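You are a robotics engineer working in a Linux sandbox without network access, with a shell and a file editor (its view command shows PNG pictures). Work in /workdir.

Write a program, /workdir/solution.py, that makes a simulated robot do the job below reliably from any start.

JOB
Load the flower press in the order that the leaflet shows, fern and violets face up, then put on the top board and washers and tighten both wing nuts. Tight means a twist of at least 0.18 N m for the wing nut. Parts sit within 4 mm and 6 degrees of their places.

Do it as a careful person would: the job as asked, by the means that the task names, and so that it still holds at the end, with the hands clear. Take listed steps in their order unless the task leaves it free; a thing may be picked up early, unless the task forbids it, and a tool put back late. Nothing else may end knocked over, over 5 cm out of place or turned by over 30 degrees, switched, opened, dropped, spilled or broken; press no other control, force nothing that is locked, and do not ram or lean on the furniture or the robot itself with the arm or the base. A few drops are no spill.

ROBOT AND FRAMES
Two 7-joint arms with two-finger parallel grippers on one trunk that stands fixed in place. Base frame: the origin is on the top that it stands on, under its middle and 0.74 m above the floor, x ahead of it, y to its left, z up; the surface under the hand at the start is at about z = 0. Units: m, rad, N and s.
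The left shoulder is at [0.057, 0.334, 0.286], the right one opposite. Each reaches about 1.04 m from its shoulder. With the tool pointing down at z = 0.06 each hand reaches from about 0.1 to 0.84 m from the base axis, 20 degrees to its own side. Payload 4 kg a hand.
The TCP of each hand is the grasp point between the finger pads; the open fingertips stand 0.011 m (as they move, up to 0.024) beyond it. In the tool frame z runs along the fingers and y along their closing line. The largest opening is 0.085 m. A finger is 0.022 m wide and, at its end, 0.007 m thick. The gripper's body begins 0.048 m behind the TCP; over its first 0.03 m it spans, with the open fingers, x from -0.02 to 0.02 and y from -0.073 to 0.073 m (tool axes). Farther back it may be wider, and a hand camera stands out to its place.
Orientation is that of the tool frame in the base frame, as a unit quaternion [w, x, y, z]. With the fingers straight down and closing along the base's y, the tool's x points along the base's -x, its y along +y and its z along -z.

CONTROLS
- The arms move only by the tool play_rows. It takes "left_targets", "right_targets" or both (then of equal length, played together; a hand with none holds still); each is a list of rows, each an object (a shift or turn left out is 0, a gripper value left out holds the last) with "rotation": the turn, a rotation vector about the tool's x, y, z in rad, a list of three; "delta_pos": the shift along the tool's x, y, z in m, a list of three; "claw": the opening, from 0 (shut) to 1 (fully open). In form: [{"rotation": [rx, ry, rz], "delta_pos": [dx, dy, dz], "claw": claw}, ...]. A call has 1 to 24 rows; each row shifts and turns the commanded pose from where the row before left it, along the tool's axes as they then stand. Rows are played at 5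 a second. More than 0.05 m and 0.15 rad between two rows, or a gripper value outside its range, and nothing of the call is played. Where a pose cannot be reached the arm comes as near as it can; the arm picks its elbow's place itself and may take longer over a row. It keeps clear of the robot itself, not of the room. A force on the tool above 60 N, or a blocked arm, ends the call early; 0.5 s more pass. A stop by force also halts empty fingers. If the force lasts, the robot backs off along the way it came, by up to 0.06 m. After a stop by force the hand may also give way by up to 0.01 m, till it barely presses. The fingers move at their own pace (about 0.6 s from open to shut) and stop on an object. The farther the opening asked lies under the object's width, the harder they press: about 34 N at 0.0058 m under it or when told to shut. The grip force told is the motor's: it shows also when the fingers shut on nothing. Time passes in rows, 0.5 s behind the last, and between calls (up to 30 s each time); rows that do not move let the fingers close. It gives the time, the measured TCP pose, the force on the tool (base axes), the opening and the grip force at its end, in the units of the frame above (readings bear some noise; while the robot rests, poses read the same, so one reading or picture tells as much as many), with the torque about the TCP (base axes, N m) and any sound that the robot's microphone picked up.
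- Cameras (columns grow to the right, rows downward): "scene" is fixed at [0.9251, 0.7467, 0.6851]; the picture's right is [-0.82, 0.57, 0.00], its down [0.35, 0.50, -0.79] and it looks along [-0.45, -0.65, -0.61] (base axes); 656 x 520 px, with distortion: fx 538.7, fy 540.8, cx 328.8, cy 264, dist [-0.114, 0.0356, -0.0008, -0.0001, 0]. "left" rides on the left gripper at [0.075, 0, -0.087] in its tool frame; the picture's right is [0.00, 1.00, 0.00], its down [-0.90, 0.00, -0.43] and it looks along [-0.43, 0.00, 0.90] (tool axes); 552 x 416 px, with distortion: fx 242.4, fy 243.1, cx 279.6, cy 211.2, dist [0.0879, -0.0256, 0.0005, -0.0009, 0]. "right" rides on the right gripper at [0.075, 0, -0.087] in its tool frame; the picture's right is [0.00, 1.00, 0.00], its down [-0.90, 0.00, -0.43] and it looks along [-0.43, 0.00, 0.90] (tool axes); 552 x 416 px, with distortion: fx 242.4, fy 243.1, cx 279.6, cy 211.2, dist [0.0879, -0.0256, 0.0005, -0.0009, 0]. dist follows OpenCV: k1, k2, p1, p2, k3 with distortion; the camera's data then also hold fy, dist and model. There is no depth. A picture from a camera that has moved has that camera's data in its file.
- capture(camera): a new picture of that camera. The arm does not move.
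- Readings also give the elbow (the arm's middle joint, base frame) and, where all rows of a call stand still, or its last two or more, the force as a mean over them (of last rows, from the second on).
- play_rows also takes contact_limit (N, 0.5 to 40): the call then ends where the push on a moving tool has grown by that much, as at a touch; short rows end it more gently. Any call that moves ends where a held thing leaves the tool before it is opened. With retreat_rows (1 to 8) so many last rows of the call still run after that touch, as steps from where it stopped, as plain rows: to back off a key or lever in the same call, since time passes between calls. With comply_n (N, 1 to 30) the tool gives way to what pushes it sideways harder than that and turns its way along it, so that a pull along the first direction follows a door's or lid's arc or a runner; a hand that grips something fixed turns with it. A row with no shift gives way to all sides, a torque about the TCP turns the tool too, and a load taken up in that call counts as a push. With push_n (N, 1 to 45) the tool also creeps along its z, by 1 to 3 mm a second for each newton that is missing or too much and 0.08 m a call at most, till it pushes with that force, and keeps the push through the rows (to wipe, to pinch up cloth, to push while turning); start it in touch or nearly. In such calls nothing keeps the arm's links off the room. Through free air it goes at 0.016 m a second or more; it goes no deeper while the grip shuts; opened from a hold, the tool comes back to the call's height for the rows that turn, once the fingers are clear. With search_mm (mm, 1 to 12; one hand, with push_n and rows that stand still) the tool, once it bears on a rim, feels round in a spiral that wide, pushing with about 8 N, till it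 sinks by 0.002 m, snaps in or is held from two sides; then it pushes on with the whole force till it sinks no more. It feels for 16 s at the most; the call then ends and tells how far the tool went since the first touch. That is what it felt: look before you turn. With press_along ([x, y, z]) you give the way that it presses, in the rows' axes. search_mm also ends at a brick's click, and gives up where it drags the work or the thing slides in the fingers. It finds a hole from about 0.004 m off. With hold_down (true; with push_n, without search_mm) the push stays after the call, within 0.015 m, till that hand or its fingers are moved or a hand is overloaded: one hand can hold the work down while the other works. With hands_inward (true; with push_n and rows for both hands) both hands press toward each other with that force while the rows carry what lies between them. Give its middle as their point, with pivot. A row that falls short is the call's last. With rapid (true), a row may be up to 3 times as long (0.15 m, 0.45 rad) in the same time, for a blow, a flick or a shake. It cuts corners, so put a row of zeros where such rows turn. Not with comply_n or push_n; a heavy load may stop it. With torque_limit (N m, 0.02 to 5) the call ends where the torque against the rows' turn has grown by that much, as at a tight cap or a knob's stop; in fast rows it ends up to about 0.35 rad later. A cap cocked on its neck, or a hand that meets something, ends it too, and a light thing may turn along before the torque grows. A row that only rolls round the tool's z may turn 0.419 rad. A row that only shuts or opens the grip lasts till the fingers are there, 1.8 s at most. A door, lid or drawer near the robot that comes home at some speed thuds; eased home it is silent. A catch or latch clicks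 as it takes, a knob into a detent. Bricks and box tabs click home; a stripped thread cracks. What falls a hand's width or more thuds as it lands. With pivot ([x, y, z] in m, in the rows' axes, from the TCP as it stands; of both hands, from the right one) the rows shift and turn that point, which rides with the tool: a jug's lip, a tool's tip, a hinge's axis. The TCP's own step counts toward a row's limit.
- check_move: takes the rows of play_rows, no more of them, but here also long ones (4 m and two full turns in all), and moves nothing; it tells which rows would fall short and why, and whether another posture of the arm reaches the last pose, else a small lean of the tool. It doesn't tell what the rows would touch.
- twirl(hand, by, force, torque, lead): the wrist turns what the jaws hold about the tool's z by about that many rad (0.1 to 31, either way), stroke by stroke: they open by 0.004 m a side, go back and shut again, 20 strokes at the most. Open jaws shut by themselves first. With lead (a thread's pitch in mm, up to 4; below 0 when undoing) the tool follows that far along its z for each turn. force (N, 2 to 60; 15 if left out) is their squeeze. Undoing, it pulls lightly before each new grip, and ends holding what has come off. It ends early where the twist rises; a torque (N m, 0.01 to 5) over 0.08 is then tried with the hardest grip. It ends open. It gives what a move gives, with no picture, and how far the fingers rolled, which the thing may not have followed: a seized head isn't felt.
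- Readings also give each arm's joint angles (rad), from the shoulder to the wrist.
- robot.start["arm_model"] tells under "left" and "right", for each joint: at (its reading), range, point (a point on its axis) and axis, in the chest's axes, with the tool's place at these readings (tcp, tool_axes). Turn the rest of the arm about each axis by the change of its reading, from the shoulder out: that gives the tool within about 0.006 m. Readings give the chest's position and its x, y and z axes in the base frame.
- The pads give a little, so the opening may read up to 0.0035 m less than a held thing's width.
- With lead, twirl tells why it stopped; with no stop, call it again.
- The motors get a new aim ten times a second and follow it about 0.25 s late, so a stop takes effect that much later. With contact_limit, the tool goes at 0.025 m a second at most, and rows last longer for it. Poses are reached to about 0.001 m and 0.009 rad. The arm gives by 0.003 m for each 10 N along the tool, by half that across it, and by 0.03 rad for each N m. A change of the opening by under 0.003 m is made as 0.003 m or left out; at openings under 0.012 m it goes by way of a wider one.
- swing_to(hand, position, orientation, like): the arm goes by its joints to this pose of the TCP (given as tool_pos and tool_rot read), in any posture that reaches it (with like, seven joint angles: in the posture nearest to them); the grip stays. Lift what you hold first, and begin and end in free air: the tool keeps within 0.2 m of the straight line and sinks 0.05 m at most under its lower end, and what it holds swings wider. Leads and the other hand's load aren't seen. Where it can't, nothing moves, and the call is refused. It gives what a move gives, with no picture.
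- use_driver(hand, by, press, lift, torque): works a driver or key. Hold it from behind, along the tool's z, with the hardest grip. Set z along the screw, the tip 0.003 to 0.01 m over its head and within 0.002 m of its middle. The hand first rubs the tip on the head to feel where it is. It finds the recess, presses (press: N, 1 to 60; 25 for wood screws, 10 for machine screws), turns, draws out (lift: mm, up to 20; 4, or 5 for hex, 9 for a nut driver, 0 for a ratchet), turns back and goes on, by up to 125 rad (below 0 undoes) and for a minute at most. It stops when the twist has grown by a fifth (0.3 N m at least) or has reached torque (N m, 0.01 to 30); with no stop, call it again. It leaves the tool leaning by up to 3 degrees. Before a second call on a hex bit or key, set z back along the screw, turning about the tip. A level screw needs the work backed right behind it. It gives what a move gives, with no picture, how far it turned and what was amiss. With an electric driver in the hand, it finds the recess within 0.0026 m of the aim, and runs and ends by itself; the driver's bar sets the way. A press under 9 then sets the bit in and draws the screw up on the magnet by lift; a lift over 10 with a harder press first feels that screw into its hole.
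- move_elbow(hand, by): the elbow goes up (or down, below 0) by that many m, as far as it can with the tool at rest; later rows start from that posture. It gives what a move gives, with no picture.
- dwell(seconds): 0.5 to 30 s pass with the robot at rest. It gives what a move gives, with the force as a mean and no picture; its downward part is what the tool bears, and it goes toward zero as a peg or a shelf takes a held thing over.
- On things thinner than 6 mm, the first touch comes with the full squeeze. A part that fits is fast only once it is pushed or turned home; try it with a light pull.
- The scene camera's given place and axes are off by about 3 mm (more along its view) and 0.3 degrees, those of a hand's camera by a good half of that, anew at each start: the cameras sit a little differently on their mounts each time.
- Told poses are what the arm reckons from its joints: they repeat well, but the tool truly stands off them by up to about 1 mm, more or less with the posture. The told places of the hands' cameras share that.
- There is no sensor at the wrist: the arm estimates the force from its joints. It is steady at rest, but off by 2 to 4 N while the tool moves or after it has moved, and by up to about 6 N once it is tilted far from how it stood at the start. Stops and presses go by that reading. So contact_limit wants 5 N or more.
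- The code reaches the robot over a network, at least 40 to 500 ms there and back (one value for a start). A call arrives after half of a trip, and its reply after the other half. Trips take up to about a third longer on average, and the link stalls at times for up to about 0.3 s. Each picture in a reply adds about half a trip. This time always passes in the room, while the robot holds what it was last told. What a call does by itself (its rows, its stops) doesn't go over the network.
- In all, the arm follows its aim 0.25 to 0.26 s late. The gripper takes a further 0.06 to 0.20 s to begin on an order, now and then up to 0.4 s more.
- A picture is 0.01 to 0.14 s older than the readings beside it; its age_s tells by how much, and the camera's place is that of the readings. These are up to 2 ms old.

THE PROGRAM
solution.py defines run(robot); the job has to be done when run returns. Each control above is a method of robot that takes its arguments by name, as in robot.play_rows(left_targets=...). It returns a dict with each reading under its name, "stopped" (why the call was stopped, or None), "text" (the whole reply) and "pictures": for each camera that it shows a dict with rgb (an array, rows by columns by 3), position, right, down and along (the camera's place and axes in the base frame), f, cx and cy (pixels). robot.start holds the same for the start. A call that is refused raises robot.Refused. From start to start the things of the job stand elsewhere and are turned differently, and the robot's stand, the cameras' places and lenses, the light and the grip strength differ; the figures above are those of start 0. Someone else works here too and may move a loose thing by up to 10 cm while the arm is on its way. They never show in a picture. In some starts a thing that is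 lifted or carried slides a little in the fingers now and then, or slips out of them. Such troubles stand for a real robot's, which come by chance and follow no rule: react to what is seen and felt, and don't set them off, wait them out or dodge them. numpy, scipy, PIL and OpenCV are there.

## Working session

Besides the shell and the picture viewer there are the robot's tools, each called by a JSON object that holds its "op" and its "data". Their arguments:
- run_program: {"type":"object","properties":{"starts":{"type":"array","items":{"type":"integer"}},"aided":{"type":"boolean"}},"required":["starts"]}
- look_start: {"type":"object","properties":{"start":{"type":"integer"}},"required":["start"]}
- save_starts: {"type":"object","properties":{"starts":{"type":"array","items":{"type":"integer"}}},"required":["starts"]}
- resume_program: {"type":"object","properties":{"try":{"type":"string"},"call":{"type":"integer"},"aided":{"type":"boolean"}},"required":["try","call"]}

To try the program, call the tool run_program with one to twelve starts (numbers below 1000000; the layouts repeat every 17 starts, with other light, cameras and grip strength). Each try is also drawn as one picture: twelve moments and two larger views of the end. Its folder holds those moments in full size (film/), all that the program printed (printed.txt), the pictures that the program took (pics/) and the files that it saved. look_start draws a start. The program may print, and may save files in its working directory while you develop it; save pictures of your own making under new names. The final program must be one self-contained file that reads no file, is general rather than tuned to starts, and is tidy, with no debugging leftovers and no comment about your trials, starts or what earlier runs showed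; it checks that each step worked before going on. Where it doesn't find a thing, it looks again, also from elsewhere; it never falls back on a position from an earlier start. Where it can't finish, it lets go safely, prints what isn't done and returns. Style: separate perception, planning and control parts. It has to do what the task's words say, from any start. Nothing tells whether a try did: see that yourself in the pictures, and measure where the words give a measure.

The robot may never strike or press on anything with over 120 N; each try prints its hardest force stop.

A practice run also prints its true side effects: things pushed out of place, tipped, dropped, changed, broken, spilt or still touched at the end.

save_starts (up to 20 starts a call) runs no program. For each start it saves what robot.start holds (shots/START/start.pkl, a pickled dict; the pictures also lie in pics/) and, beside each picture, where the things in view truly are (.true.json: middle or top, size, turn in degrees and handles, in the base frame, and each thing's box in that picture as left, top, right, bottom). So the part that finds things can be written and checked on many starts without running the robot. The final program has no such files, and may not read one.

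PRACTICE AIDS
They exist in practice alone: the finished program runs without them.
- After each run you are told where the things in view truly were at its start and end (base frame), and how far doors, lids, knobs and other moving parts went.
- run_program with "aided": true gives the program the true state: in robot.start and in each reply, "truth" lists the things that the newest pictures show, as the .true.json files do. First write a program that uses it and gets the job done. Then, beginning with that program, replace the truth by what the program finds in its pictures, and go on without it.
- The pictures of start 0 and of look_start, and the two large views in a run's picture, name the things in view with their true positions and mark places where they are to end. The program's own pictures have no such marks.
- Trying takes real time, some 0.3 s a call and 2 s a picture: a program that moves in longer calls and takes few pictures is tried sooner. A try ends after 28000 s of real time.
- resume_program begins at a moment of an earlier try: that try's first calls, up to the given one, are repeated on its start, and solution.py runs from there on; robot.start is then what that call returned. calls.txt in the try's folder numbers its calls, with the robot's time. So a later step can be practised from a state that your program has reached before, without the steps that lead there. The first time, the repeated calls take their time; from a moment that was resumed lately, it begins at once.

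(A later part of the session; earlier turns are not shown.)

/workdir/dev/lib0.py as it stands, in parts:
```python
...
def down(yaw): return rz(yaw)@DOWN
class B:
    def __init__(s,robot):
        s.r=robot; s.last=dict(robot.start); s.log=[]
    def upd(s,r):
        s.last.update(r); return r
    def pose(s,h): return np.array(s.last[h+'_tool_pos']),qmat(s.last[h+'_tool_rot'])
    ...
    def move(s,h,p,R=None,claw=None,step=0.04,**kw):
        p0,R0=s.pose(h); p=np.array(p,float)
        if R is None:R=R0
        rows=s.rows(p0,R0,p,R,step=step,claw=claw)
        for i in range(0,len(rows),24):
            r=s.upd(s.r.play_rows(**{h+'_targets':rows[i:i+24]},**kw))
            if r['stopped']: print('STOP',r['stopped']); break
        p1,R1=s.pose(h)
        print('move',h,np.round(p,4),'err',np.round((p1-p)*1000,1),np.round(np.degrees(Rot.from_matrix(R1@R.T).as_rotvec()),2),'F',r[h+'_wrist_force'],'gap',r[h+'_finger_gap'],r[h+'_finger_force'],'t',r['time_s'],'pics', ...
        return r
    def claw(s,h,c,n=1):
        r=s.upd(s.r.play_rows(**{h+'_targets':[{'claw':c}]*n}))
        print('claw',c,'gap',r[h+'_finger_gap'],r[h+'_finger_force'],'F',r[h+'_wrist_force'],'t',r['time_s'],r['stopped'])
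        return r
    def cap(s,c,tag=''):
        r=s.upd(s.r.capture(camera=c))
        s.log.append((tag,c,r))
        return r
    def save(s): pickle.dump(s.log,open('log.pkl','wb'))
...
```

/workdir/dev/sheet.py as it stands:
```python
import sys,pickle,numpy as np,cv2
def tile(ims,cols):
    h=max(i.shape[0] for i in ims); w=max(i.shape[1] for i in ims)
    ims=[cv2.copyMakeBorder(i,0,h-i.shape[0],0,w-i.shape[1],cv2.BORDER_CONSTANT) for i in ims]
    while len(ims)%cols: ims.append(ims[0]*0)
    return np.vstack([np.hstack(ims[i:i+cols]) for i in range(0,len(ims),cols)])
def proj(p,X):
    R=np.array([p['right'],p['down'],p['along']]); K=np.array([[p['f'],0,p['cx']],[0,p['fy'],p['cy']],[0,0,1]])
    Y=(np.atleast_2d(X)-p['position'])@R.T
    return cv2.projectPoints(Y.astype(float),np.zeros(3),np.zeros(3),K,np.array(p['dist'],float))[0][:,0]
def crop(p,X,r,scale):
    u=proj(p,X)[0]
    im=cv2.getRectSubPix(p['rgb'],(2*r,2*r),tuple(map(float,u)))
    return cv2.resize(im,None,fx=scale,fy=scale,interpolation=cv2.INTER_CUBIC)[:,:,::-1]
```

```bash
cd /workdir; cat > dev/tab2.py <<'E'
import json,pickle,numpy as np,os
S=sorted(map(int,os.listdir('shots')),key=lambda s:(s%17,s))
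for s in S:
    T=json.load(open(f'shots/{s}/pics/000_scene.true.json'))['things']
    st=pickle.load(open(f'shots/{s}/start.pkl','rb'))
    print(s%17,s,np.round(st['pictures']['scene']['position'],2),' | '.join(f"{t['centre']} {t['yaw']} {t['tilt']}" for t in T if t['name'] in('wing nut','press base')))
E
python3 dev/tab2.py
cat > dev/leaf.py <<'E'
import sys; sys.path.insert(0,'dev')
from sheet import *
import json,os
ims=[]
for s in [13,14,30,31,7,16]:
    T=json.load(open(f'shots/{s}/pics/000_scene.true.json'))['things']
    p=pickle.load(open(f'shots/{s}/start.pkl','rb'))['pictures']['scene']
    t=[t for t in T if 'leaflet' in t['name']][0]
    a=np.radians(t['yaw']); u=np.array([np.cos(a),np.sin(a),0]); f=np.array([np.sin(a),-np.cos(a),0])
    o=np.array([*t['centre'][:2],0])+f*0.0965
    v=-f*np.sin(np.radians(30))+np.array([0,0,np.cos(np.radians(30))])
    U,V=np.meshgrid(np.linspace(-0.22,0.22,660),np.linspace(0.32,-0.01,495))
    X=o+U[...,None]*u+V[...,None]*v
    m=proj(p,X.reshape(-1,3)).reshape(*U.shape,2).astype(np.float32)
    ims.append(cv2.remap(p['rgb'],m[...,0],m[...,1],cv2.INTER_CUBIC)[:,:,::-1])
cv2.imwrite('dev/a.png',tile(ims[:4],2))
E
python3 dev/leaf.py
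```

```text
0 0 [0.93 0.75 0.69] [0.45, 0.08, 0.032] 90.0 0 | [0.496, -0.302, 0.013] 64.0 90 | [0.502, 0.478, 0.016] -173.0 0
0 17 [ 0.73 -0.68  0.65] [0.45, 0.08, 0.032] 90.0 0 | [0.496, -0.302, 0.013] 64.0 90 | [0.502, 0.478, 0.016] -173.0 0
1 1 [ 0.98 -0.69  0.69] [0.45, -0.02, 0.032] 90.0 0 | [0.489, -0.417, 0.016] 176.0 0 | [0.35, 0.444, 0.007] -145.0 90
1 18 [ 0.85 -0.6   0.87] [0.45, -0.02, 0.032] 90.0 0 | [0.489, -0.417, 0.016] 176.0 0 | [0.35, 0.444, 0.007] -145.0 90
2 2 [ 1.05 -0.34  0.82] [0.403, 0.021, 0.032] 135.0 0 | [0.703, -0.243, 0.007] -84.0 90 | [0.026, 0.235, 0.007] -76.0 90
2 19 [ 1.09 -0.33  0.79] [0.403, 0.021, 0.032] 135.0 0 | [0.702, -0.243, 0.007] -84.0 90 | [0.026, 0.235, 0.007] -76.0 90
3 3 [0.9  0.46 0.88] [0.45, -0.02, 0.032] 90.0 0 | [0.515, -0.401, 0.013] 78.0 90 | [0.497, 0.387, 0.016] -174.0 0
3 20 [0.87 0.55 0.83] [0.45, -0.02, 0.032] 90.0 0 | [0.515, -0.401, 0.013] 78.0 90 | [0.497, 0.387, 0.016] -174.0 0
4 4 [0.89 0.66 0.71] [0.45, -0.02, 0.032] 90.0 0 | [0.525, -0.402, 0.013] -34.0 90 | [0.514, 0.359, 0.016] 173.0 0
4 21 [0.8  0.47 0.93] [0.45, -0.02, 0.032] 90.0 0 | [0.525, -0.402, 0.013] -34.0 90 | [0.514, 0.359, 0.016] 173.0 0
4 50001 [0.89 0.53 0.84] [0.45, -0.02, 0.032] 90.0 0 | [0.525, -0.402, 0.013] -34.0 90 | [0.514, 0.359, 0.016] 173.0 0
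5 5 [1.25 0.11 0.67] [0.418, -0.006, 0.032] 112.0 0 | [0.199, -0.291, 0.016] 133.0 0 | [0.749, 0.249, 0.016] 138.0 0
5 22 [1.1  0.01 0.87] [0.418, -0.007, 0.032] 112.0 0 | [0.199, -0.291, 0.016] 133.0 0 | [0.749, 0.249, 0.016] 138.0 0
6 6 [1.04 0.14 0.89] [0.445, 0.021, 0.032] 45.0 0 | [0.246, -0.264, 0.013] 42.0 90 | [0.758, 0.264, 0.016] 140.0 0
6 23 [ 0.3  -0.71  0.73] [0.445, 0.021, 0.032] 45.0 0 | [0.246, -0.264, 0.013] 42.0 90 | [0.758, 0.264, 0.016] 140.0 0
7 7 [ 1.36 -0.03  0.64] [0.445, 0.021, 0.032] 45.0 0 | [0.223, -0.286, 0.016] 137.0 0 | [0.731, 0.371, 0.007] 141.0 90
7 24 [1.36 0.25 1.14] [0.445, 0.021, 0.032] 45.0 0 | [0.223, -0.286, 0.016] 137.0 0 | [0.731, 0.371, 0.007] 141.0 90
8 8 [1.27 0.09 0.7 ] [0.426, -0.018, 0.032] 110.0 0 | [0.215, -0.327, 0.007] -93.0 90 | [0.759, 0.247, 0.016] 130.0 0
8 25 [1.26 0.25 0.63] [0.426, -0.018, 0.032] 110.0 0 | [0.215, -0.327, 0.007] -93.0 90 | [0.759, 0.247, 0.016] 130.0 0
9 9 [1.02 0.73 0.68] [0.45, 0.08, 0.032] 90.0 0 | [0.469, -0.33, 0.007] -115.0 90 | [0.39, 0.48, 0.008] -9.0 86
9 26 [0.92 0.96 1.05] [0.45, 0.08, 0.032] 90.0 0 | [0.469, -0.33, 0.007] -115.0 90 | [0.39, 0.48, 0.008] -9.0 86
10 10 [ 1.2  -0.06  0.79] [0.445, 0.021, 0.032] 45.0 0 | [0.175, -0.288, 0.007] -41.0 90 | [0.679, 0.305, 0.013] 38.0 90
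10 27 [ 0.31 -0.82  0.66] [0.445, 0.021, 0.032] 45.0 0 | [0.175, -0.288, 0.007] -41.0 90 | [0.679, 0.305, 0.013] 38.0 90
10 777777 [1.09 0.1  0.87] [0.445, 0.021, 0.032] 45.0 0 | [0.175, -0.288, 0.007] -41.0 90 | [0.679, 0.305, 0.013] 38.0 90
11 11 [1.18 0.26 0.83] [0.445, 0.021, 0.032] 45.0 0 | [0.174, -0.282, 0.007] 170.0 90 | [0.718, 0.373, 0.007] 85.0 90
11 28 [1.31 0.23 0.67] [0.445, 0.021, 0.032] 45.0 0 | [0.174, -0.282, 0.007] 170.0 90 | [0.718, 0.373, 0.007] 85.0 90
12 12 [0.88 0.65 0.73] [0.486, -0.013, 0.032] 3.0 0 | [0.51, -0.358, 0.013] -25.0 90 | [0.562, 0.374, 0.016] -177.0 0
12 29 [1.06 0.48 0.79] [0.486, -0.013, 0.032] 3.0 0 | [0.51, -0.358, 0.013] -25.0 90 | [0.562, 0.374, 0.016] -177.0 0
13 13 [ 1.24 -0.07  0.7 ] [0.445, 0.021, 0.032] 45.0 0 | [0.207, -0.277, 0.012] 117.0 117 | [0.756, 0.214, 0.016] 133.0 0
13 30 [1.18 0.32 0.64] [0.445, 0.021, 0.032] 45.0 0 | [0.207, -0.277, 0.012] 117.0 117 | [0.756, 0.214, 0.016] 133.0 0
14 14 [ 1.1  -0.03  0.85] [0.404, 0.012, 0.032] 132.0 0 | [0.2, -0.288, 0.013] 112.0 90 | [0.742, 0.221, 0.016] 138.0 0
14 31 [1.   0.15 0.89] [0.404, 0.012, 0.032] 132.0 0 | [0.2, -0.288, 0.013] 112.0 90 | [0.742, 0.221, 0.016] 138.0 0
14 1000 [1.17 0.29 0.66] [0.404, 0.012, 0.032] 132.0 0 | [0.2, -0.288, 0.013] 112.0 90 | [0.742, 0.221, 0.016] 138.0 0
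15 15 [1.03 0.5  0.76] [0.45, -0.02, 0.032] 90.0 0 | [0.507, -0.427, 0.008] -11.0 132 | [0.516, 0.362, 0.016] 177.0 0
15 32 [ 1.27 -0.74  0.96] [0.45, -0.02, 0.032] 90.0 0 | [0.507, -0.426, 0.008] -11.0 132 | [0.516, 0.362, 0.016] 177.0 0
16 16 [ 1.39 -0.05  0.65] [0.445, 0.01, 0.032] -48.0 0 | [0.231, -0.298, 0.016] 135.0 0 | [0.691, 0.4, 0.007] -107.0 90
16 33 [1.33 0.17 0.7 ] [0.445, 0.01, 0.032] -48.0 0 | [0.231, -0.298, 0.016] 135.0 0 | [0.691, 0.4, 0.007] -107.0 90
```

View /workdir/dev/a.png

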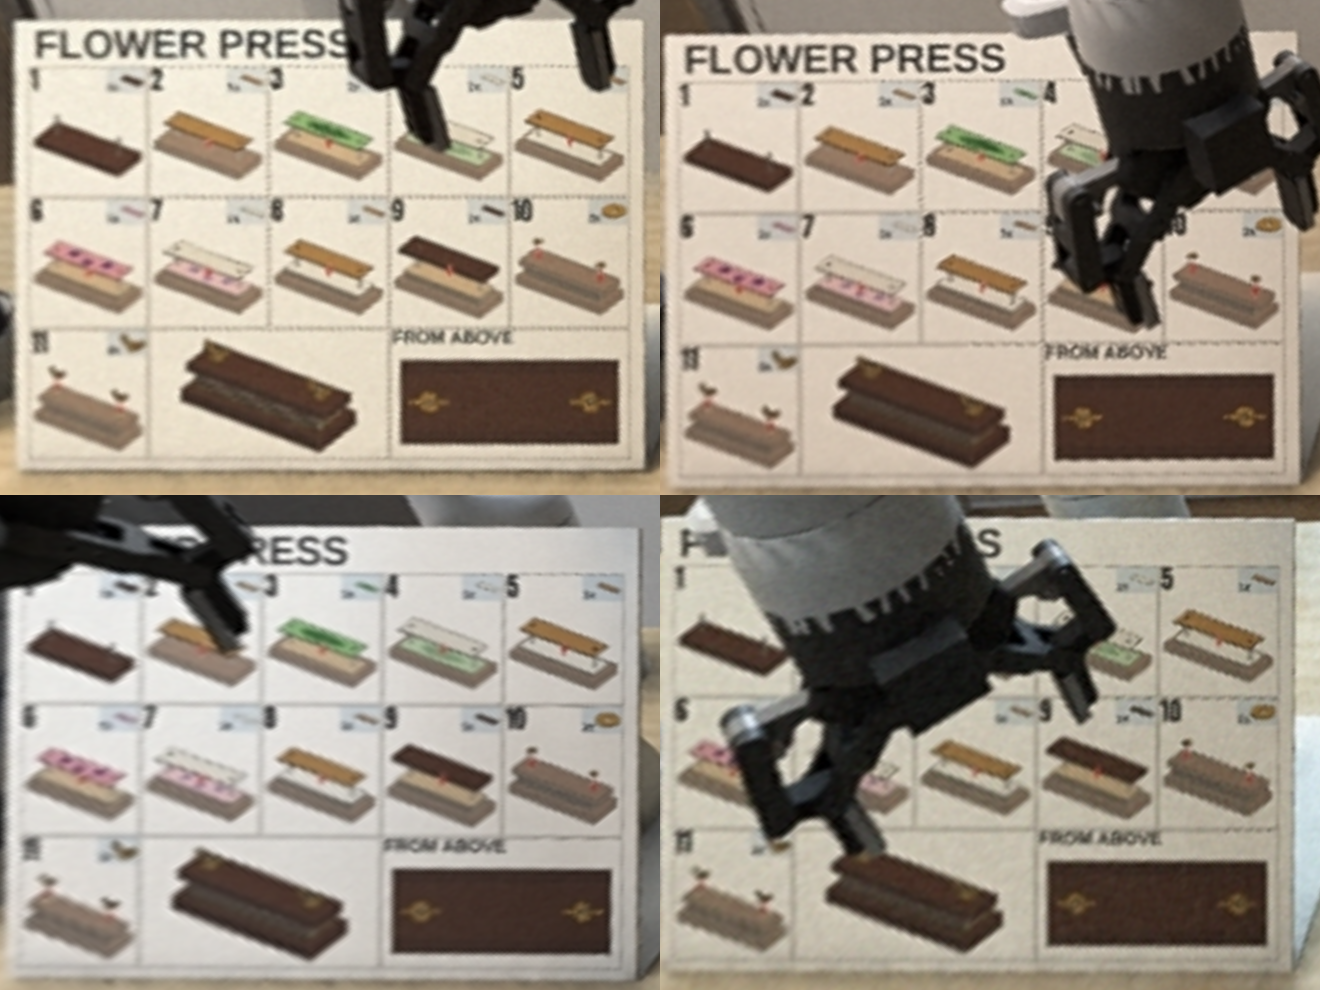

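```bash
cd /workdir; cat >> dev/sheet.py <<'E'
def rect(p,o,u,v,w,h,res):
    U,V=np.meshgrid(np.arange(-w/2,w/2,res),np.arange(h/2,-h/2,-res))
    X=np.array(o)+U[...,None]*np.array(u)+V[...,None]*np.array(v)
    m=proj(p,X.reshape(-1,3)).reshape(*U.shape,2).astype(np.float32)
    return cv2.remap(p['rgb'],m[...,0],m[...,1],cv2.INTER_CUBIC)[:,:,::-1].copy()
def grid(im,res,step,col=(255,255,0)):
    h,w=im.shape[:2]; o=im.copy()
    for k in range(-100,100):
        x=int(round(w/2+k*step/res)); y=int(round(h/2+k*step/res))
        c=(0,0,255) if k==0 else col
        cv2.line(o,(x,0),(x,h),c,1); cv2.line(o,(0,y),(w,y),c,1)
    return cv2.addWeighted(im,0.7,o,0.3,0)
def ray(p,uv):
    K=np.array([[p['f'],0,p['cx']],[0,p['fy'],p['cy']],[0,0,1]])
    n=cv2.undistortPoints(np.array(uv,float).reshape(-1,1,2),K,np.array(p['dist'],float))[:,0]
    d=np.c_[n,np.ones(len(n))]@np.array([p['right'],p['down'],p['along']])
    return d/np.linalg.norm(d,axis=1,keepdims=True)
def onz(p,uv,z):
    d=ray(p,uv); return p['position']+d*((z-p['position'][2])/d[:,2:3])
E
cat > dev/v2.py <<'E'
import sys; sys.path.insert(0,'dev')
from sheet import *
L=pickle.load(open('runs/003_start0/log.pkl','rb'))
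P=[r['pictures'][c] for tag,c,r in L]
a=np.radians(64); u=np.array([np.cos(a),np.sin(a),0]); v=np.array([np.sin(a),-np.cos(a),0])
i1=grid(rect(P[1],[0.496,-0.302,0.0145],u,v,0.05,0.035,0.0001),0.0001,0.005)
i2=grid(rect(P[3],[0.496,-0.302,0.0145],u,v,0.05,0.035,0.0001),0.0001,0.005)
a=np.radians(92); u=np.array([np.cos(a),np.sin(a),0]); v=np.array([-np.sin(a),np.cos(a),0])
i3=grid(rect(P[1],np.array([0.42,-0.152,0.016])-u*0.07,u,v,0.05,0.035,0.0001),0.0001,0.005)
i4=grid(rect(P[1],np.array([0.426,-0.286,0.016]),u,v,0.05,0.035,0.0001),0.0001,0.005)
i5=grid(rect(P[12],np.array([0.45,0.15,0.04]),[0,1,0],[0,0,1],0.05,0.07,0.0002),0.0002,0.005)
i6=grid(rect(P[13],np.array([0.45,0.01,0.04]),[1,0,0],[0,0,1],0.05,0.07,0.0002),0.0002,0.005)
a=np.radians(-173); u=np.array([np.cos(a),np.sin(a),0])
i7=grid(rect(P[10],np.array([0.502,0.478,0.0155]),u,[0,0,1],0.05,0.035,0.0001),0.0001,0.005)
cv2.imwrite('dev/a.png',tile([i1,i2,i3,i4,np.hstack([i5,i6]),i7],3))
E
python3 dev/v2.py
```

```text
(no output)
```

View /workdir/dev/a.png

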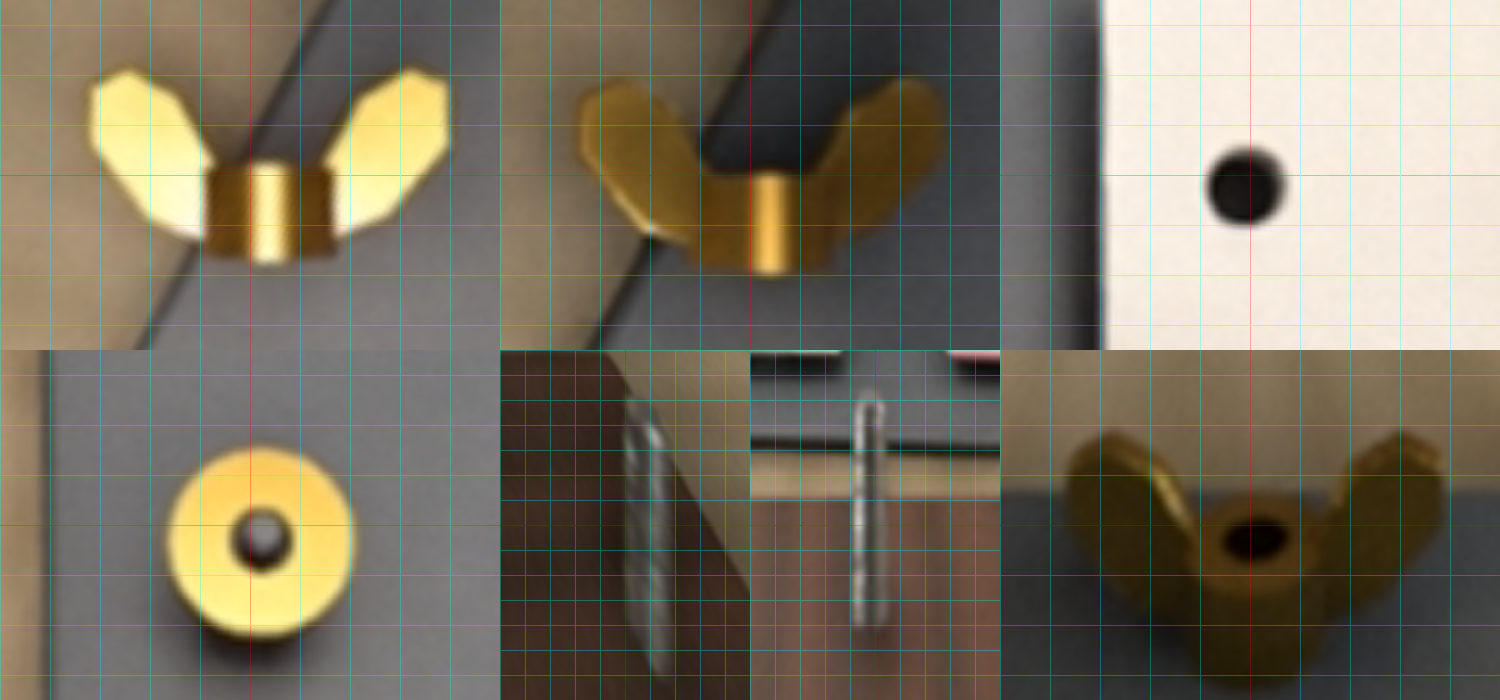

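```bash
cd /workdir; cat dev/lib0.py > solution.py; cat >> solution.py <<'E'
def tr(b,name,near):
    T=b.last['truth']
    c=[t for t in T if t['name']==name]
    t=min(c,key=lambda t:np.linalg.norm(np.array(t['centre'])[:2]-np.array(near)[:2]))
    print('   TRUTH',name,t['centre'],t['yaw'],t['tilt'],t['foot_top_z'])
    return t
def run(robot):
    b=B(robot)
    R=down(np.radians(-90))
    b.move('right',[0.57,0.05,0.15],R)
    for c in (1,0.75,0.59,0.42,0.2,0.0):
        b.move('right',[0.57,0.05,0.035],R,claw=c); b.claw('right',c); b.cap('right','gap')
        r=b.move('right',[0.57,0.05,0.0],R,step=0.002,contact_limit=5)
        print('  touch',r['right_tool_pos'],r['right_wrist_force'],r['right_finger_gap'])
        r=b.upd(robot.dwell(seconds=0.5));print('  dwell',r['right_tool_pos'],r['right_wrist_force'])
    b.move('right',[0.57,0.05,0.1],R,claw=0.75)
    def sheet(h,c,yaw,ztop,zplace,claw):
        R=down(np.radians(yaw))
        b.move(h,[c[0],c[1],0.12],R,claw=0.75)
        b.move(h,[c[0],c[1],0.07],R); b.cap(h,'pre')
        b.move(h,[c[0],c[1],0.0215+0.009],R)
        b.claw(h,claw); b.cap(h,'grip')
        b.move(h,[c[0],c[1],0.12],R); b.cap(h,'lift')
        R=down(np.radians(90*np.sign(yaw)))
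        b.move(h,[0.45,0.08,0.12],R)
        b.move(h,[0.45,0.08,0.063+0.0165+0.003],R); b.cap(h,'over')
        r=b.move(h,[0.45,0.08,zplace+0.0215],R,step=0.004,contact_limit=6);b.cap(h,'down'); print(r['text'][:300])
        b.claw(h,0.72); 
        b.move(h,[0.45,0.08,0.12],R); b.cap(h,'after')
        b.move(h,[c[0],c[1],0.15],R)
    sheet('right',[0.338,-0.156],-88,0.017,0.020,0.57)
    tr(b,'vent card',[0.45,0.08])
    sheet('left',[0.439,0.335],97,0.016,0.020,0.57)
    tr(b,'fern blotter',[0.45,0.08])
    sheet('right',[0.42,-0.152],-88,0.016,0.020,0.0)
    tr(b,'cover blotter',[0.45,0.08])
    b.save()
E
```

```text
(no output)
```

{"op": "run_program", "data": {"starts": [0], "aided": true}}

```text
start 0: the program ran to its end; ended at 94 s after 83 calls; force stops 0; side effects: none; picture: runs/005_start0/film.png
truly, at the start (base frame, m): press base middle [0.45, 0.08, 0.032], turned 90.0 degrees; vent card middle [0.584, -0.146, 0.016], turned 92.0 degrees; fern blotter middle [0.439, 0.335, 0.015], turned 97.0 degrees; cover blotter middle [0.42, -0.152, 0.015], turned 92.0 degrees; vent card middle [0.338, -0.156, 0.016], turned 92.0 degrees; violet blotter middle [0.502, -0.149, 0.015], turned 92.0 degrees; cover blotter middle [0.601, 0.356, 0.015], turned 97.0 degrees; vent card middle [0.52, 0.345, 0.016], turned 97.0 degrees; top board middle [0.357, 0.324, 0.02], turned 97.0 degrees; washer middle [0.426, -0.286, 0.015], turned 92.0 degrees; washer middle [0.422, 0.468, 0.015], turned 97.0 degrees; wing nut middle [0.496, -0.302, 0.013], turned 64.0 degrees; wing nut middle [0.502, 0.478, 0.016], turned -173.0 degrees; left sheet rack middle [0.462, -0.177, 0.009], turned 92.0 degrees; right sheet rack middle [0.476, 0.366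, 0.009], turned 97.0 degrees; flower press leaflet middle [0.175, -0.016, 0.133], turned 92.0 degrees
truly, at the end (base frame, m): press base middle [0.45, 0.08, 0.032], turned 90.0 degrees; vent card middle [0.584, -0.146, 0.016], turned 92.0 degrees; fern blotter middle [0.451, 0.079, 0.024], turned 90.0 degrees; cover blotter middle [0.45, 0.079, 0.026], turned 90.0 degrees; vent card middle [0.449, 0.08, 0.022], turned 90.0 degrees; violet blotter middle [0.502, -0.149, 0.015], turned 92.0 degrees; cover blotter middle [0.601, 0.356, 0.015], turned 97.0 degrees; vent card middle [0.52, 0.345, 0.016], turned 97.0 degrees; top board middle [0.357, 0.324, 0.02], turned 97.0 degrees; washer middle [0.426, -0.286, 0.015], turned 92.0 degrees; washer middle [0.422, 0.468, 0.015], turned 97.0 degrees; wing nut middle [0.497, -0.3, 0.013], turned 64.0 degrees; wing nut middle [0.502, 0.478, 0.016], turned -173.0 degrees; right sheet rack middle [0.476, 0.366, 0.009], turned 97.0 degrees; left sheet rack middle [0.462, -0.177, 0.009], turned 92.0 degrees; flower press leaflet middle [0.175, -0.016, 0.133], turned 92.0 degrees
0.08   0.0415] err [ 0.9 -0.8  1.9] [0.08 0.24 0.16] F [-1.9, -0.1, 3.2] gap 0.05 33.0 t 72.1 pics []
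time_s: 72.1
left_tool_pos: [0.4509, 0.0792, 0.0434]
left_tool_rot: [0.001, 0.708, -0.706, -0.002]
left_wrist_force: [-1.9, -0.1, 3.2]
left_wrist_torque: [0.1, -0.2, -0.09]
left_finger_gap: 0.05
left_finger_force: 33.0
left_joint angles: [0.244, 0.787, -0.506, 1.766, 0.536, 0.733, 0.534]
left_elbow:
claw 0.72 gap 0.0616 0.1 F [0.2, 0.2, 1.9] t 73.4 None
move left [0.45 0.08 0.12] err [ 0.5 -0.1  0.1] [-0.16  0.    0.16] F [-0.7, -0.3, -2.0] gap 0.0616 0.1 t 74.6 pics []
move left [0.439 0.335 0.15 ] err [0.5 0.4 0.1] [-0.16  0.    0.16] F [-0.5, -0.6, -0.7] gap 0.0616 0.1 t 76.9 pics []
   TRUTH fern blotter [0.451, 0.079, 0.024] 90.0 0 [0.023, 0.025]
move right [ 0.42  -0.152  0.12 ] err [ 0.2 -0.7 -0.6] [-0.33  0.32  0.11] F [-0.5, 0.2, 1.2] gap 0.0648 0.1 t 78.2 pics []
move right [ 0.42  -0.152  0.07 ] err [-0.2  0.8  0.3] [0.16 0.   0.11] F [1.6, -0.9, 1.0] gap 0.0648 0.1 t 79.2 pics []
move right [ 0.42   -0.152   0.0305] err [-0.1 -0.2 -0.3] [0.16 0.   0.11] F [-0.2, -0.3, 1.3] gap 0.0648 0.1 t 80.3 pics []
claw 0.0 gap 0.05 33.9 F [-0.4, -0.5, 1.2] t 82.0 None
move right [ 0.42  -0.152  0.12 ] err [0.8 0.  0.7] [-0.16 -0.   -0.38] F [-1.3, -0.6, 1.0] gap 0.05 33.5 t 83.4 pics []
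move right [0.45 0.08 0.12] err [-2.   0.4 -1.2] [-0.24  0.08  0.16] F [0.0, -1.1, 0.1] gap 0.05 33.3 t 85.4 pics []
move right [0.45   0.08   0.0825] err [1.3 0.6 2.4] [ 0.08 -0.08  0.16] F [-0.8, -1.5, 0.7] gap 0.05 33.2 t 86.2 pics []
STOP stopped in row 11 (right hand): the force on the tool changed by as much as was asked; the commanded pose now lies on the row's line, as far along as the tool got
move right [0.45   0.08   0.0415] err [ 0.6 -0.8  3.7] [0.16 0.   0.16] F [-1.6, -0.1, 2.6] gap 0.05 33.7 t 89.3 pics []
time_s: 89.3
left_tool_pos: [0.4394, 0.3347, 0.15]
left_tool_rot: [-0.001, -0.705, 0.709, 0.0]
left_wrist_force: [-0.2, -0.2, 0.2]
left_wrist_torque: [0.01, -0.04, -0.02]
left_finger_gap: 0.0616
left_finger_force: 0.1
left_joint angles: [-0.501, 0.463, -0.66, 1.948, 0.368, 0.853, 1.223]
left_elbow: 
claw 0.72 gap 0.0616 0.0 F [-1.5, 0.1, 1.5] t 90.5 None
move right [0.45 0.08 0.12] err [-0.6 -0.8  0.1] [ 0.24 -0.08 -0.  ] F [-1.2, -0.2, 0.4] gap 0.0616 0.1 t 91.5 pics []
move right [ 0.42  -0.152  0.15 ] err [-0.6  0.4  0.8] [ 0.08  0.08 -0.4 ] F [0.8, 0.4, 0.2] gap 0.0616 0.0 t 93.5 pics []
   TRUTH cover blotter [0.45, 0.079, 0.026] 90.0 0 [0.025, 0.027]
```

```bash
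cd /workdir; grep -E "touch|dwell|^claw|TRUTH|STOP" runs/005_start0/printed.txt | cut -c1-140 | head -50; grep -E "^move" runs/005_start0/printed.txt | sed -n 15,24p | cut -c1-150
cat > dev/v3.py <<'E'
import sys; sys.path.insert(0,'dev')
from sheet import *
L=pickle.load(open(sys.argv[1]+'/log.pkl','rb'))
idx=[int(a) for a in sys.argv[3:]] or range(len(L))
ims=[]
for i in idx:
    tag,c,r=L[i]; im=r['pictures'][c]['rgb'][:,:,::-1].copy(); cv2.putText(im,f'{i} {tag}',(5,20),0,0.6,(0,255,255),2); ims.append(im)
cv2.imwrite('dev/a.png',tile(ims,int(sys.argv[2])))
E
python3 dev/v3.py runs/005_start0 3 7 9 10 15 19 23
```

```text
claw 1 gap 0.0852 0.0 F [-0.1, -0.4, 0.0] t 6.1 None
STOP stopped in row 15 (right hand): the force on the tool changed by as much as was asked; the commanded pose now lies on the row's line, a
  touch [0.5706, 0.0494, 0.0106] [-0.4, -0.4, 1.9] 0.0852
  dwell [0.5708, 0.0495, 0.0107] [-0.2, -0.3, 1.8]
claw 0.75 gap 0.0644 0.2 F [-0.2, -0.6, 1.8] t 13.8 None
STOP stopped in row 11 (right hand): the force on the tool changed by as much as was asked; the commanded pose now lies on the row's line, a
  touch [0.57, 0.0499, 0.0176] [-0.1, -0.7, 2.8] 0.0644
  dwell [0.57, 0.0499, 0.0176] [-0.3, -0.7, 2.5]
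claw 0.59 gap 0.0504 0.1 F [0.4, -0.8, 0.7] t 20.0 None
STOP stopped in row 10 (right hand): the force on the tool changed by as much as was asked; the commanded pose now lies on the row's line, a
  touch [0.5697, 0.05, 0.0208] [-1.3, -1.8, 4.0] 0.0504
  dwell [0.5699, 0.0501, 0.0208] [-1.0, -1.5, 3.5]
claw 0.42 gap 0.036 0.0 F [1.0, 0.4, -0.2] t 25.8 None
STOP stopped in row 8 (right hand): the force on the tool changed by as much as was asked; the commanded pose now lies on the row's line, as
  touch [0.57, 0.0503, 0.0228] [0.4, -1.1, 2.5] 0.036
  dwell [0.57, 0.0503, 0.0228] [-0.1, -1.3, 1.9]
claw 0.2 gap 0.0172 0.1 F [-0.1, -1.0, 1.0] t 31.3 None
STOP stopped in row 9 (right hand): the force on the tool changed by as much as was asked; the commanded pose now lies on the row's line, as
  touch [0.5699, 0.0503, 0.024] [-0.3, 0.1, 3.0] 0.0172
  dwell [0.5699, 0.0503, 0.0241] [-0.2, 0.0, 2.4]
claw 0.0 gap 0.0 25.8 F [0.6, -0.7, 1.2] t 37.0 None
STOP stopped in row 8 (right hand): the force on the tool changed by as much as was asked; the commanded pose now lies on the row's line, as
  touch [0.5699, 0.0498, 0.0238] [-0.7, -0.5, 3.4] 0.0
  dwell [0.5699, 0.0498, 0.0238] [-0.6, -0.5, 2.8]
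claw 0.57 gap 0.05 18.1 F [-0.1, 0.0, 1.3] t 46.6 None
claw 0.72 gap 0.0616 0.1 F [-1.0, 0.3, 2.0] t 55.0 None
   TRUTH vent card [0.45, 0.08, 0.022] 90.0 0 [0.02, 0.023]
claw 0.57 gap 0.05 4.0 F [0.1, -0.3, 0.7] t 64.3 None
claw 0.72 gap 0.0616 0.1 F [0.2, 0.2, 1.9] t 73.4 None
   TRUTH fern blotter [0.451, 0.079, 0.024] 90.0 0 [0.023, 0.025]
claw 0.0 gap 0.05 33.9 F [-0.4, -0.5, 1.2] t 82.0 None
STOP stopped in row 11 (right hand): the force on the tool changed by as much as was asked; the commanded pose now lies on the row's line, a
claw 0.72 gap 0.0616 0.0 F [-1.5, 0.1, 1.5] t 90.5 None
   TRUTH cover blotter [0.45, 0.079, 0.026] 90.0 0 [0.025, 0.027]
move right [ 0.338 -0.156  0.12 ] err [-0.1  0.3  0.3] [ 0.32  0.33 -0.06] F [0.3, -0.7, 1.1] gap 0.064 0.0 t 43.7 pics []
move right [ 0.338 -0.156  0.07 ] err [ 0.8  0.8 -0.2] [-0.08  0.08 -0.06] F [-0.1, 0.1, 2.3] gap 0.064 0.1 t 44.7 pics []
move right [ 0.338  -0.156   0.0305] err [-0.4 -0.5  0.1] [-0.08  0.08 -0.06] F [-0.1, 0.1, 0.9] gap 0.064 0.0 t 45.6 pics []
move right [ 0.338 -0.156  0.12 ] err [-0.2  0.   0.8] [ 0.   -0.16 -0.06] F [-0.3, -0.6, 0.1] gap 0.05 32.3 t 47.9 pics []
move right [0.45 0.08 0.12] err [-1.3  0.8 -1.4] [-0.16 -0.    0.32] F [-0.5, -0.7, 0.3] gap 0.05 32.6 t 50.0 pics []
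move right [0.45   0.08   0.0825] err [1.  0.  1.6] [ 0.08 -0.08 -0.08] F [1.2, -1.0, 0.0] gap 0.05 32.9 t 51.0 pics []
move right [0.45   0.08   0.0415] err [ 0.4 -0.4 -0.3] [ 0.08 -0.08 -0.08] F [-1.3, 0.1, 2.3] gap 0.05 32.6 t 53.9 pics []
move right [0.45 0.08 0.12] err [-0.7  0.4 -0.5] [ 0.08 -0.08 -0.08] F [0.6, 0.4, 0.0] gap 0.0616 0.0 t 56.0 pics []
move right [ 0.338 -0.156  0.15 ] err [ 0.2 -0.4  0.9] [ 0.32 -0.16 -0.16] F [1.5, 0.3, 1.3] gap 0.0616 0.2 t 58.2 pics []
move left [0.439 0.335 0.12 ] err [ 0.6 -0.2 -0.6] [-0.15 -0.17 -0.03] F [-0.9, -0.2, 0.4] gap 0.0644 0.1 t 61.4 pics []
```

View /workdir/dev/a.png

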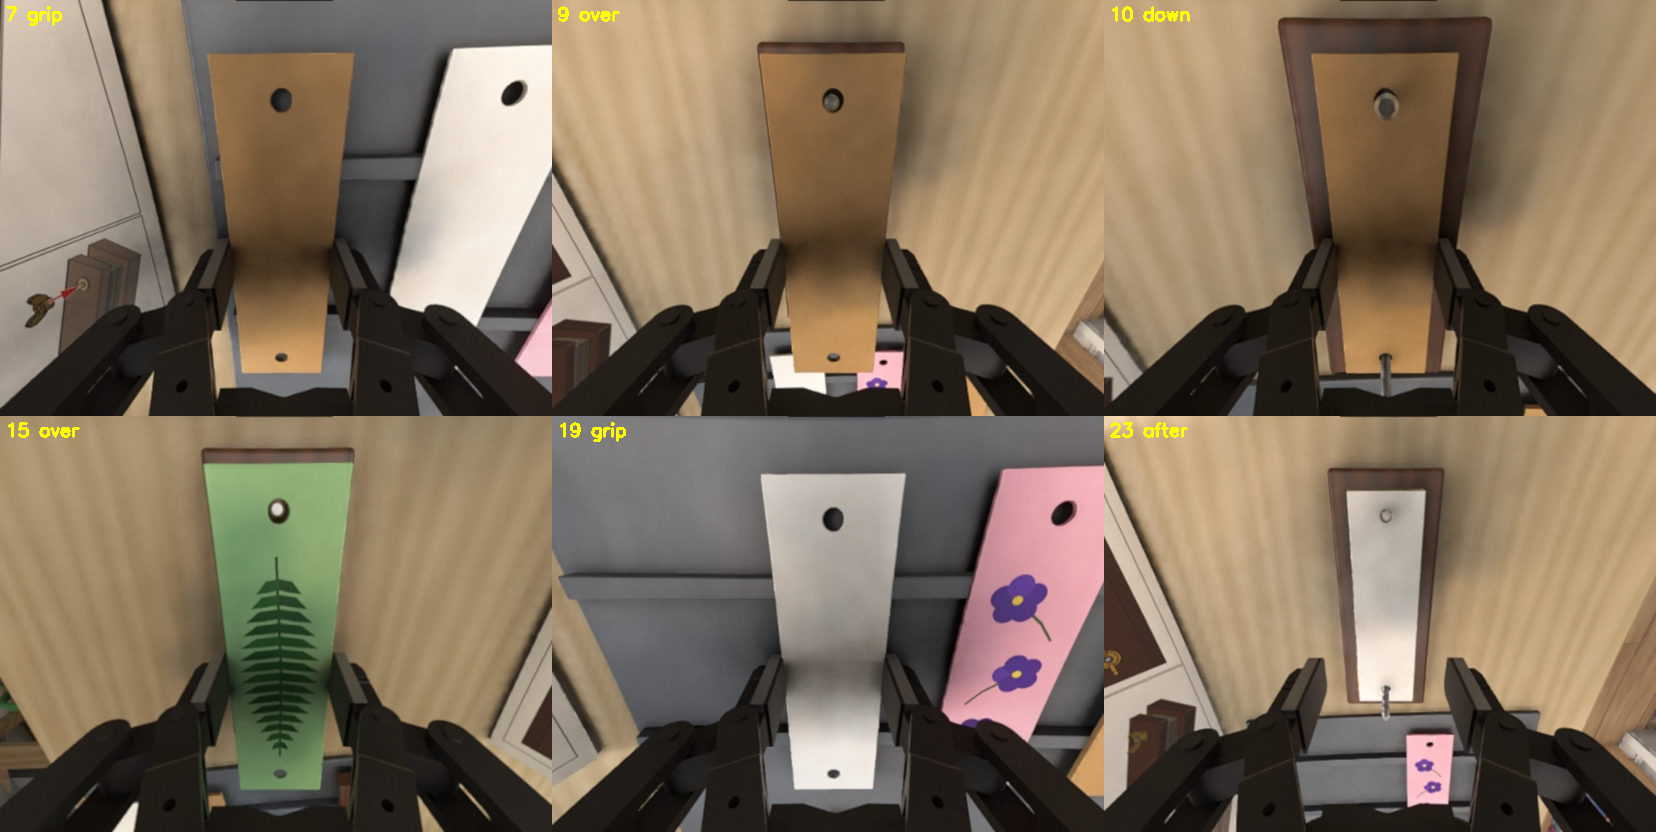

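```bash
cd /workdir; python3 - <<'E'
s=open('dev/lib0.py').read()
s=s.replace("s.r=robot; s.last=dict(robot.start); s.log=[]","s.r=robot; s.last=dict(robot.start); s.log=[]; s.cmd={h:s.pose(h) for h in('left','right')}; s.quiet=False")
s=s.replace("p0,R0=s.pose(h); p=np.array(p,float)","p0,R0=s.cmd[h]; p=np.array(p,float)")
s=s.replace("        p1,R1=s.pose(h)\n        print(","        p1,R1=s.pose(h); s.cmd[h]=(p1,R1) if r['stopped'] or 'push_n' in kw else (p,R)\n        if not s.quiet: print(")
s=s.replace(",'pics',list(r.get('pictures',{})))",")")
s+='''
def tr(b,name,near):
    T=b.last['truth']
    c=[t for t in T if t['name']==name]
    t=min(c,key=lambda t:np.linalg.norm(np.array(t['centre'])[:2]-np.array(near)[:2]))
    print('   TRUTH',name,t['centre'],t['yaw'],t['tilt'],t['foot_top_z'])
    return t
def short(r,h): return ' | '.join(l for l in r['text'].split('\\n') if not l.startswith(('chest','left_' if h=='right' else 'right_',h+'_elbow')))
'''
open('dev/lib0.py','w').write(s)
E
cat dev/lib0.py > solution.py; cat >> solution.py <<'E'
def run(robot):
    b=B(robot); b.quiet=True
    def sheet(h,c,yaw,w=0.05):
        R=down(np.radians(yaw))
        b.move(h,[c[0],c[1],0.12],R,claw=0.78)
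        b.move(h,[c[0],c[1],0.0215+0.010],R)
        b.claw(h,0)
        b.move(h,[c[0],c[1],0.12],R); b.cap(h,'lift')
        R=down(np.radians(90*np.sign(yaw)))
        b.move(h,[0.45,0.08,0.12],R)
        b.move(h,[0.45,0.08,0.063+0.0175+0.004],R); b.cap(h,'over')
        r=b.move(h,[0.45,0.08,0.02+0.0215],R,step=0.004,contact_limit=6); print(b.pose(h)[0])
        b.claw(h,0.75); 
        b.move(h,[0.45,0.08,0.12],R); b.cap(h,'after')
        b.move(h,[c[0],c[1],0.15],R)
    sheet('right',[0.584,-0.146],-88)
    sheet('right',[0.502,-0.149],-88)
    sheet('left',[0.601,0.356],97)
    sheet('left',[0.52,0.345],97)
    sheet('left',[0.357,0.324],97)
    tr(b,'top board',[0.45,0.08])
    b.quiet=False
    def washer(h,c,yaw,st):
        R=down(np.radians(yaw))
        b.move(h,[c[0],c[1],0.12],R,claw=0.35)
        b.move(h,[c[0],c[1],0.06],R); b.cap(h,'pre')
        b.move(h,[c[0],c[1],0.0242+0.011],R)
        b.claw(h,0); b.cap(h,'grip')
        b.move(h,[c[0],c[1],0.12],R); b.cap(h,'lift')
        b.move(h,[*st,0.12],R)
        b.move(h,[*st,0.063+0.0212+0.003],R); b.cap(h,'over')
        r=b.move(h,[*st,0.049+0.0242],R,step=0.002,contact_limit=6); b.cap(h,'down')
        b.claw(h,0.35); 
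        b.move(h,[*st,0.12],R); b.cap(h,'after'); tr(b,'washer',st)
        b.move(h,[c[0],c[1],0.15],R)
    washer('right',[0.426,-0.286],-90,[0.45,0.008])
    washer('left',[0.422,0.468],90,[0.45,0.152])
    b.save()
E
```

```text
(no output)
```

{"op": "resume_program", "data": {"try": "runs/005_start0", "call": 83, "aided": true}}

```text
start 0: the program ran to its end; ended at 206 s after 99 calls; force stops 0; side effects: none; picture: runs/006_start0/film.png
truly, at the start (base frame, m): press base middle [0.45, 0.08, 0.032], turned 90.0 degrees; vent card middle [0.584, -0.146, 0.016], turned 92.0 degrees; fern blotter middle [0.439, 0.335, 0.015], turned 97.0 degrees; cover blotter middle [0.42, -0.152, 0.015], turned 92.0 degrees; vent card middle [0.338, -0.156, 0.016], turned 92.0 degrees; violet blotter middle [0.502, -0.149, 0.015], turned 92.0 degrees; cover blotter middle [0.601, 0.356, 0.015], turned 97.0 degrees; vent card middle [0.52, 0.345, 0.016], turned 97.0 degrees; top board middle [0.357, 0.324, 0.02], turned 97.0 degrees; washer middle [0.426, -0.286, 0.015], turned 92.0 degrees; washer middle [0.422, 0.468, 0.015], turned 97.0 degrees; wing nut middle [0.496, -0.302, 0.013], turned 64.0 degrees; wing nut middle [0.502, 0.478, 0.016], turned -173.0 degrees; left sheet rack middle [0.462, -0.177, 0.009], turned 92.0 degrees; right sheet rack middle [0.476, 0.366, 0.009], turned 97.0 degrees; flower press leaflet middle [0.175, -0.016, 0.133], turned 92.0 degrees
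truly, at the end (base frame, m): press base middle [0.45, 0.08, 0.032], turned 90.0 degrees; vent card middle [0.45, 0.08, 0.028], turned 90.0 degrees; fern blotter middle [0.451, 0.079, 0.024], turned 90.0 degrees; cover blotter middle [0.451, 0.079, 0.026], turned 90.0 degrees; vent card middle [0.449, 0.081, 0.021], turned 90.0 degrees; violet blotter middle [0.45, 0.08, 0.031], turned 90.0 degrees; cover blotter middle [0.45, 0.08, 0.032], turned 90.0 degrees; vent card middle [0.451, 0.081, 0.035], turned 90.0 degrees; top board middle [0.45, 0.08, 0.042], turned 90.0 degrees; washer middle [0.45, 0.009, 0.049], turned 92.0 degrees; washer middle [0.45, 0.152, 0.049], turned 107.0 degrees; wing nut middle [0.497, -0.3, 0.013], turned 64.0 degrees; wing nut middle [0.5, 0.478, 0.016], turned -172.0 degrees; left sheet rack middle [0.462, -0.177, 0.009], turned 92.0 degrees; right sheet rack middle [0.475, 0.366, 0.009], turned 98.0 degrees; flower press leaflet middle [0.175, -0.016, 0.133], turned 92.0 degrees
[-0.8, -0.5, -0.9] t 170.4 None
   TRUTH top board [0.45, 0.08, 0.042] 90.0 0 [0.036, 0.048]
move right [ 0.426 -0.286  0.12 ] err [-1.   0.7  0.2] [ 0.   -0.16 -0.16] F [1.6, 0.0, 0.3] gap 0.0296 0.1 t 175.1
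move right [ 0.426 -0.286  0.06 ] err [-0.7  0.5  0. ] [-0.16 -0.   -0.16] F [-0.8, 0.2, 2.0] gap 0.0296 0.0 t 176.2
move right [ 0.426  -0.286   0.0352] err [-0.3 -0.2  0.1] [-0.16 -0.   -0.16] F [1.1, -0.3, 0.9] gap 0.0296 0.0 t 177.2
claw 0 gap 0.018 33.7 F [1.2, -0.2, 1.4] t 178.4 None
move right [ 0.426 -0.286  0.12 ] err [-0.8  0.5  1.4] [-0.16 -0.   -0.16] F [0.1, 1.5, 1.1] gap 0.018 34.0 t 179.8
move right [0.45  0.008 0.12 ] err [ 0.   0.7 -0.6] [-0.32 -0.   -0.16] F [0.2, -1.7, 0.5] gap 0.018 33.4 t 182.2
move right [0.45   0.008  0.0872] err [0.6 1.2 0.6] [-0.08 -0.24 -0.08] F [0.0, -0.1, 0.9] gap 0.018 33.5 t 183.0
move right [0.45   0.008  0.0732] err [ 0.2  1.  -0.7] [-0.16 -0.   -0.08] F [1.0, -0.4, 2.4] gap 0.018 33.5 t 185.1
claw 0.35 gap 0.0296 0.1 F [1.2, -0.4, 2.4] t 186.2 None
move right [0.45  0.008 0.12 ] err [ 0.   0.5 -0.3] [-0.08 -0.08 -0.08] F [0.8, -0.3, -0.8] gap 0.0296 0.1 t 187.2
   TRUTH washer [0.45, 0.009, 0.049] 92.0 0 [0.048, 0.05]
move right [ 0.426 -0.286  0.15 ] err [-0.9  0.6  1. ] [-0.08 -0.08 -0.16] F [0.0, 2.0, -0.5] gap 0.0296 0.0 t 189.7
move left [0.422 0.468 0.12 ] err [-2.2  1.  -0.6] [-0.24 -0.08  0.4 ] F [-2.1, -1.8, -0.5] gap 0.03 0.0 t 191.4
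move left [0.422 0.468 0.06 ] err [-2.8  0.8 -1.3] [-0.16  0.    0.4 ] F [-0.2, 0.1, 0.5] gap 0.03 0.2 t 192.4
move left [0.422  0.468  0.0352] err [-3.   0.3 -1.4] [-0.08 -0.08  0.4 ] F [0.2, 0.3, 0.6] gap 0.03 0.1 t 193.3
claw 0 gap 0.0176 33.8 F [0.4, 0.0, 0.5] t 194.5 None
move left [0.422 0.468 0.12 ] err [-2.4  0.8 -0.5] [-0.08 -0.08  0.4 ] F [0.1, 0.3, -1.0] gap 0.0176 33.9 t 196.0
move left [0.45  0.152 0.12 ] err [-0.8  1.2  0. ] [ 0.08 -0.08  0.32] F [-1.2, 1.5, -1.3] gap 0.0176 33.9 t 198.3
move left [0.45   0.152  0.0872] err [-0.9  0.3  0. ] [-0.08 -0.08  0.32] F [-0.9, 0.7, 0.0] gap 0.0176 33.9 t 199.1
move left [0.45   0.152  0.0732] err [-0.6  1.   0.2] [-0.08 -0.08  0.32] F [0.5, 0.5, 0.4] gap 0.0176 33.5 t 201.3
claw 0.35 gap 0.03 0.0 F [0.3, 0.6, 0.4] t 202.4 None
move left [0.45  0.152 0.12 ] err [-0.6  0.7  0.1] [-0.08 -0.08  0.32] F [0.1, -1.0, -0.3] gap 0.0304 0.0 t 203.5
   TRUTH washer [0.45, 0.152, 0.049] 107.0 0 [0.048, 0.05]
move left [0.422 0.468 0.15 ] err [-2.5  1.  -0.4] [-0.24 -0.08  0.4 ] F [0.2, -2.4, -0.3] gap 0.03 0.1 t 206.0
```

```bash
cd /workdir; tail -2 runs/006_start0/calls.txt; python3 - <<'E'
s=open('dev/lib0.py').read()
s=s.replace("    def claw(s,h,c,n=1):","""    def fine(s,h,p,R=None,tol=0.0003,**kw):
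        if R is None: R=s.cmd[h][1]
        q=s.quiet; s.quiet=True
        s.move(h,p,R,**kw)
        for k in range(3):
            p1,R1=s.pose(h)
            if np.linalg.norm(p1-p)<tol: break
            s.cmd[h]=(p1,R1); s.move(h,p,R)
        s.quiet=q; p1,R1=s.pose(h)
        print('fine',h,np.round(p,4),'err',np.round((p1-p)*1000,1),np.round(np.degrees(Rot.from_matrix(R1@R.T).as_rotvec()),2),k)
    def claw(s,h,c,n=1):""")
open('dev/lib0.py','w').write(s)
E
cat dev/lib0.py > solution.py; cat >> solution.py <<'E'
def run(robot):
    b=B(robot); h='left'
    c=[0.5003,0.478]; st=[0.45,0.152]
    R=down(np.radians(98))
    b.move(h,[*c,0.12],R,claw=0.56)
    b.fine(h,np.array([*c,0.06]),R); b.cap(h,'pre')
    b.fine(h,np.array([*c,0.023+0.006+0.006]),R)
    b.claw(h,0); b.cap(h,'grip')
    b.move(h,[*c,0.12],R); b.cap(h,'lift'); tr(b,'wing nut',c)
    R=down(np.radians(180))
    b.move(h,[*st,0.12],R)
    b.fine(h,np.array([*st,0.063+0.029+0.004]),R); b.cap(h,'over'); tr(b,'wing nut',st)
    r=b.move(h,[*st,0.063+0.029-0.01],R,step=0.001,contact_limit=5); b.cap(h,'down'); tr(b,'wing nut',st); print(short(r,h))
    for k in range(5):
        r=b.upd(robot.twirl(hand=h,by=20,force=15,torque=0.25,lead=1.0)); print(short(r,h)); b.cap(h,'tw'); tr(b,'wing nut',st); tr(b,'press base',st)
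    b.save()
E
```

```text
181 203.6 s capture
182 206.0 s play_rows
```

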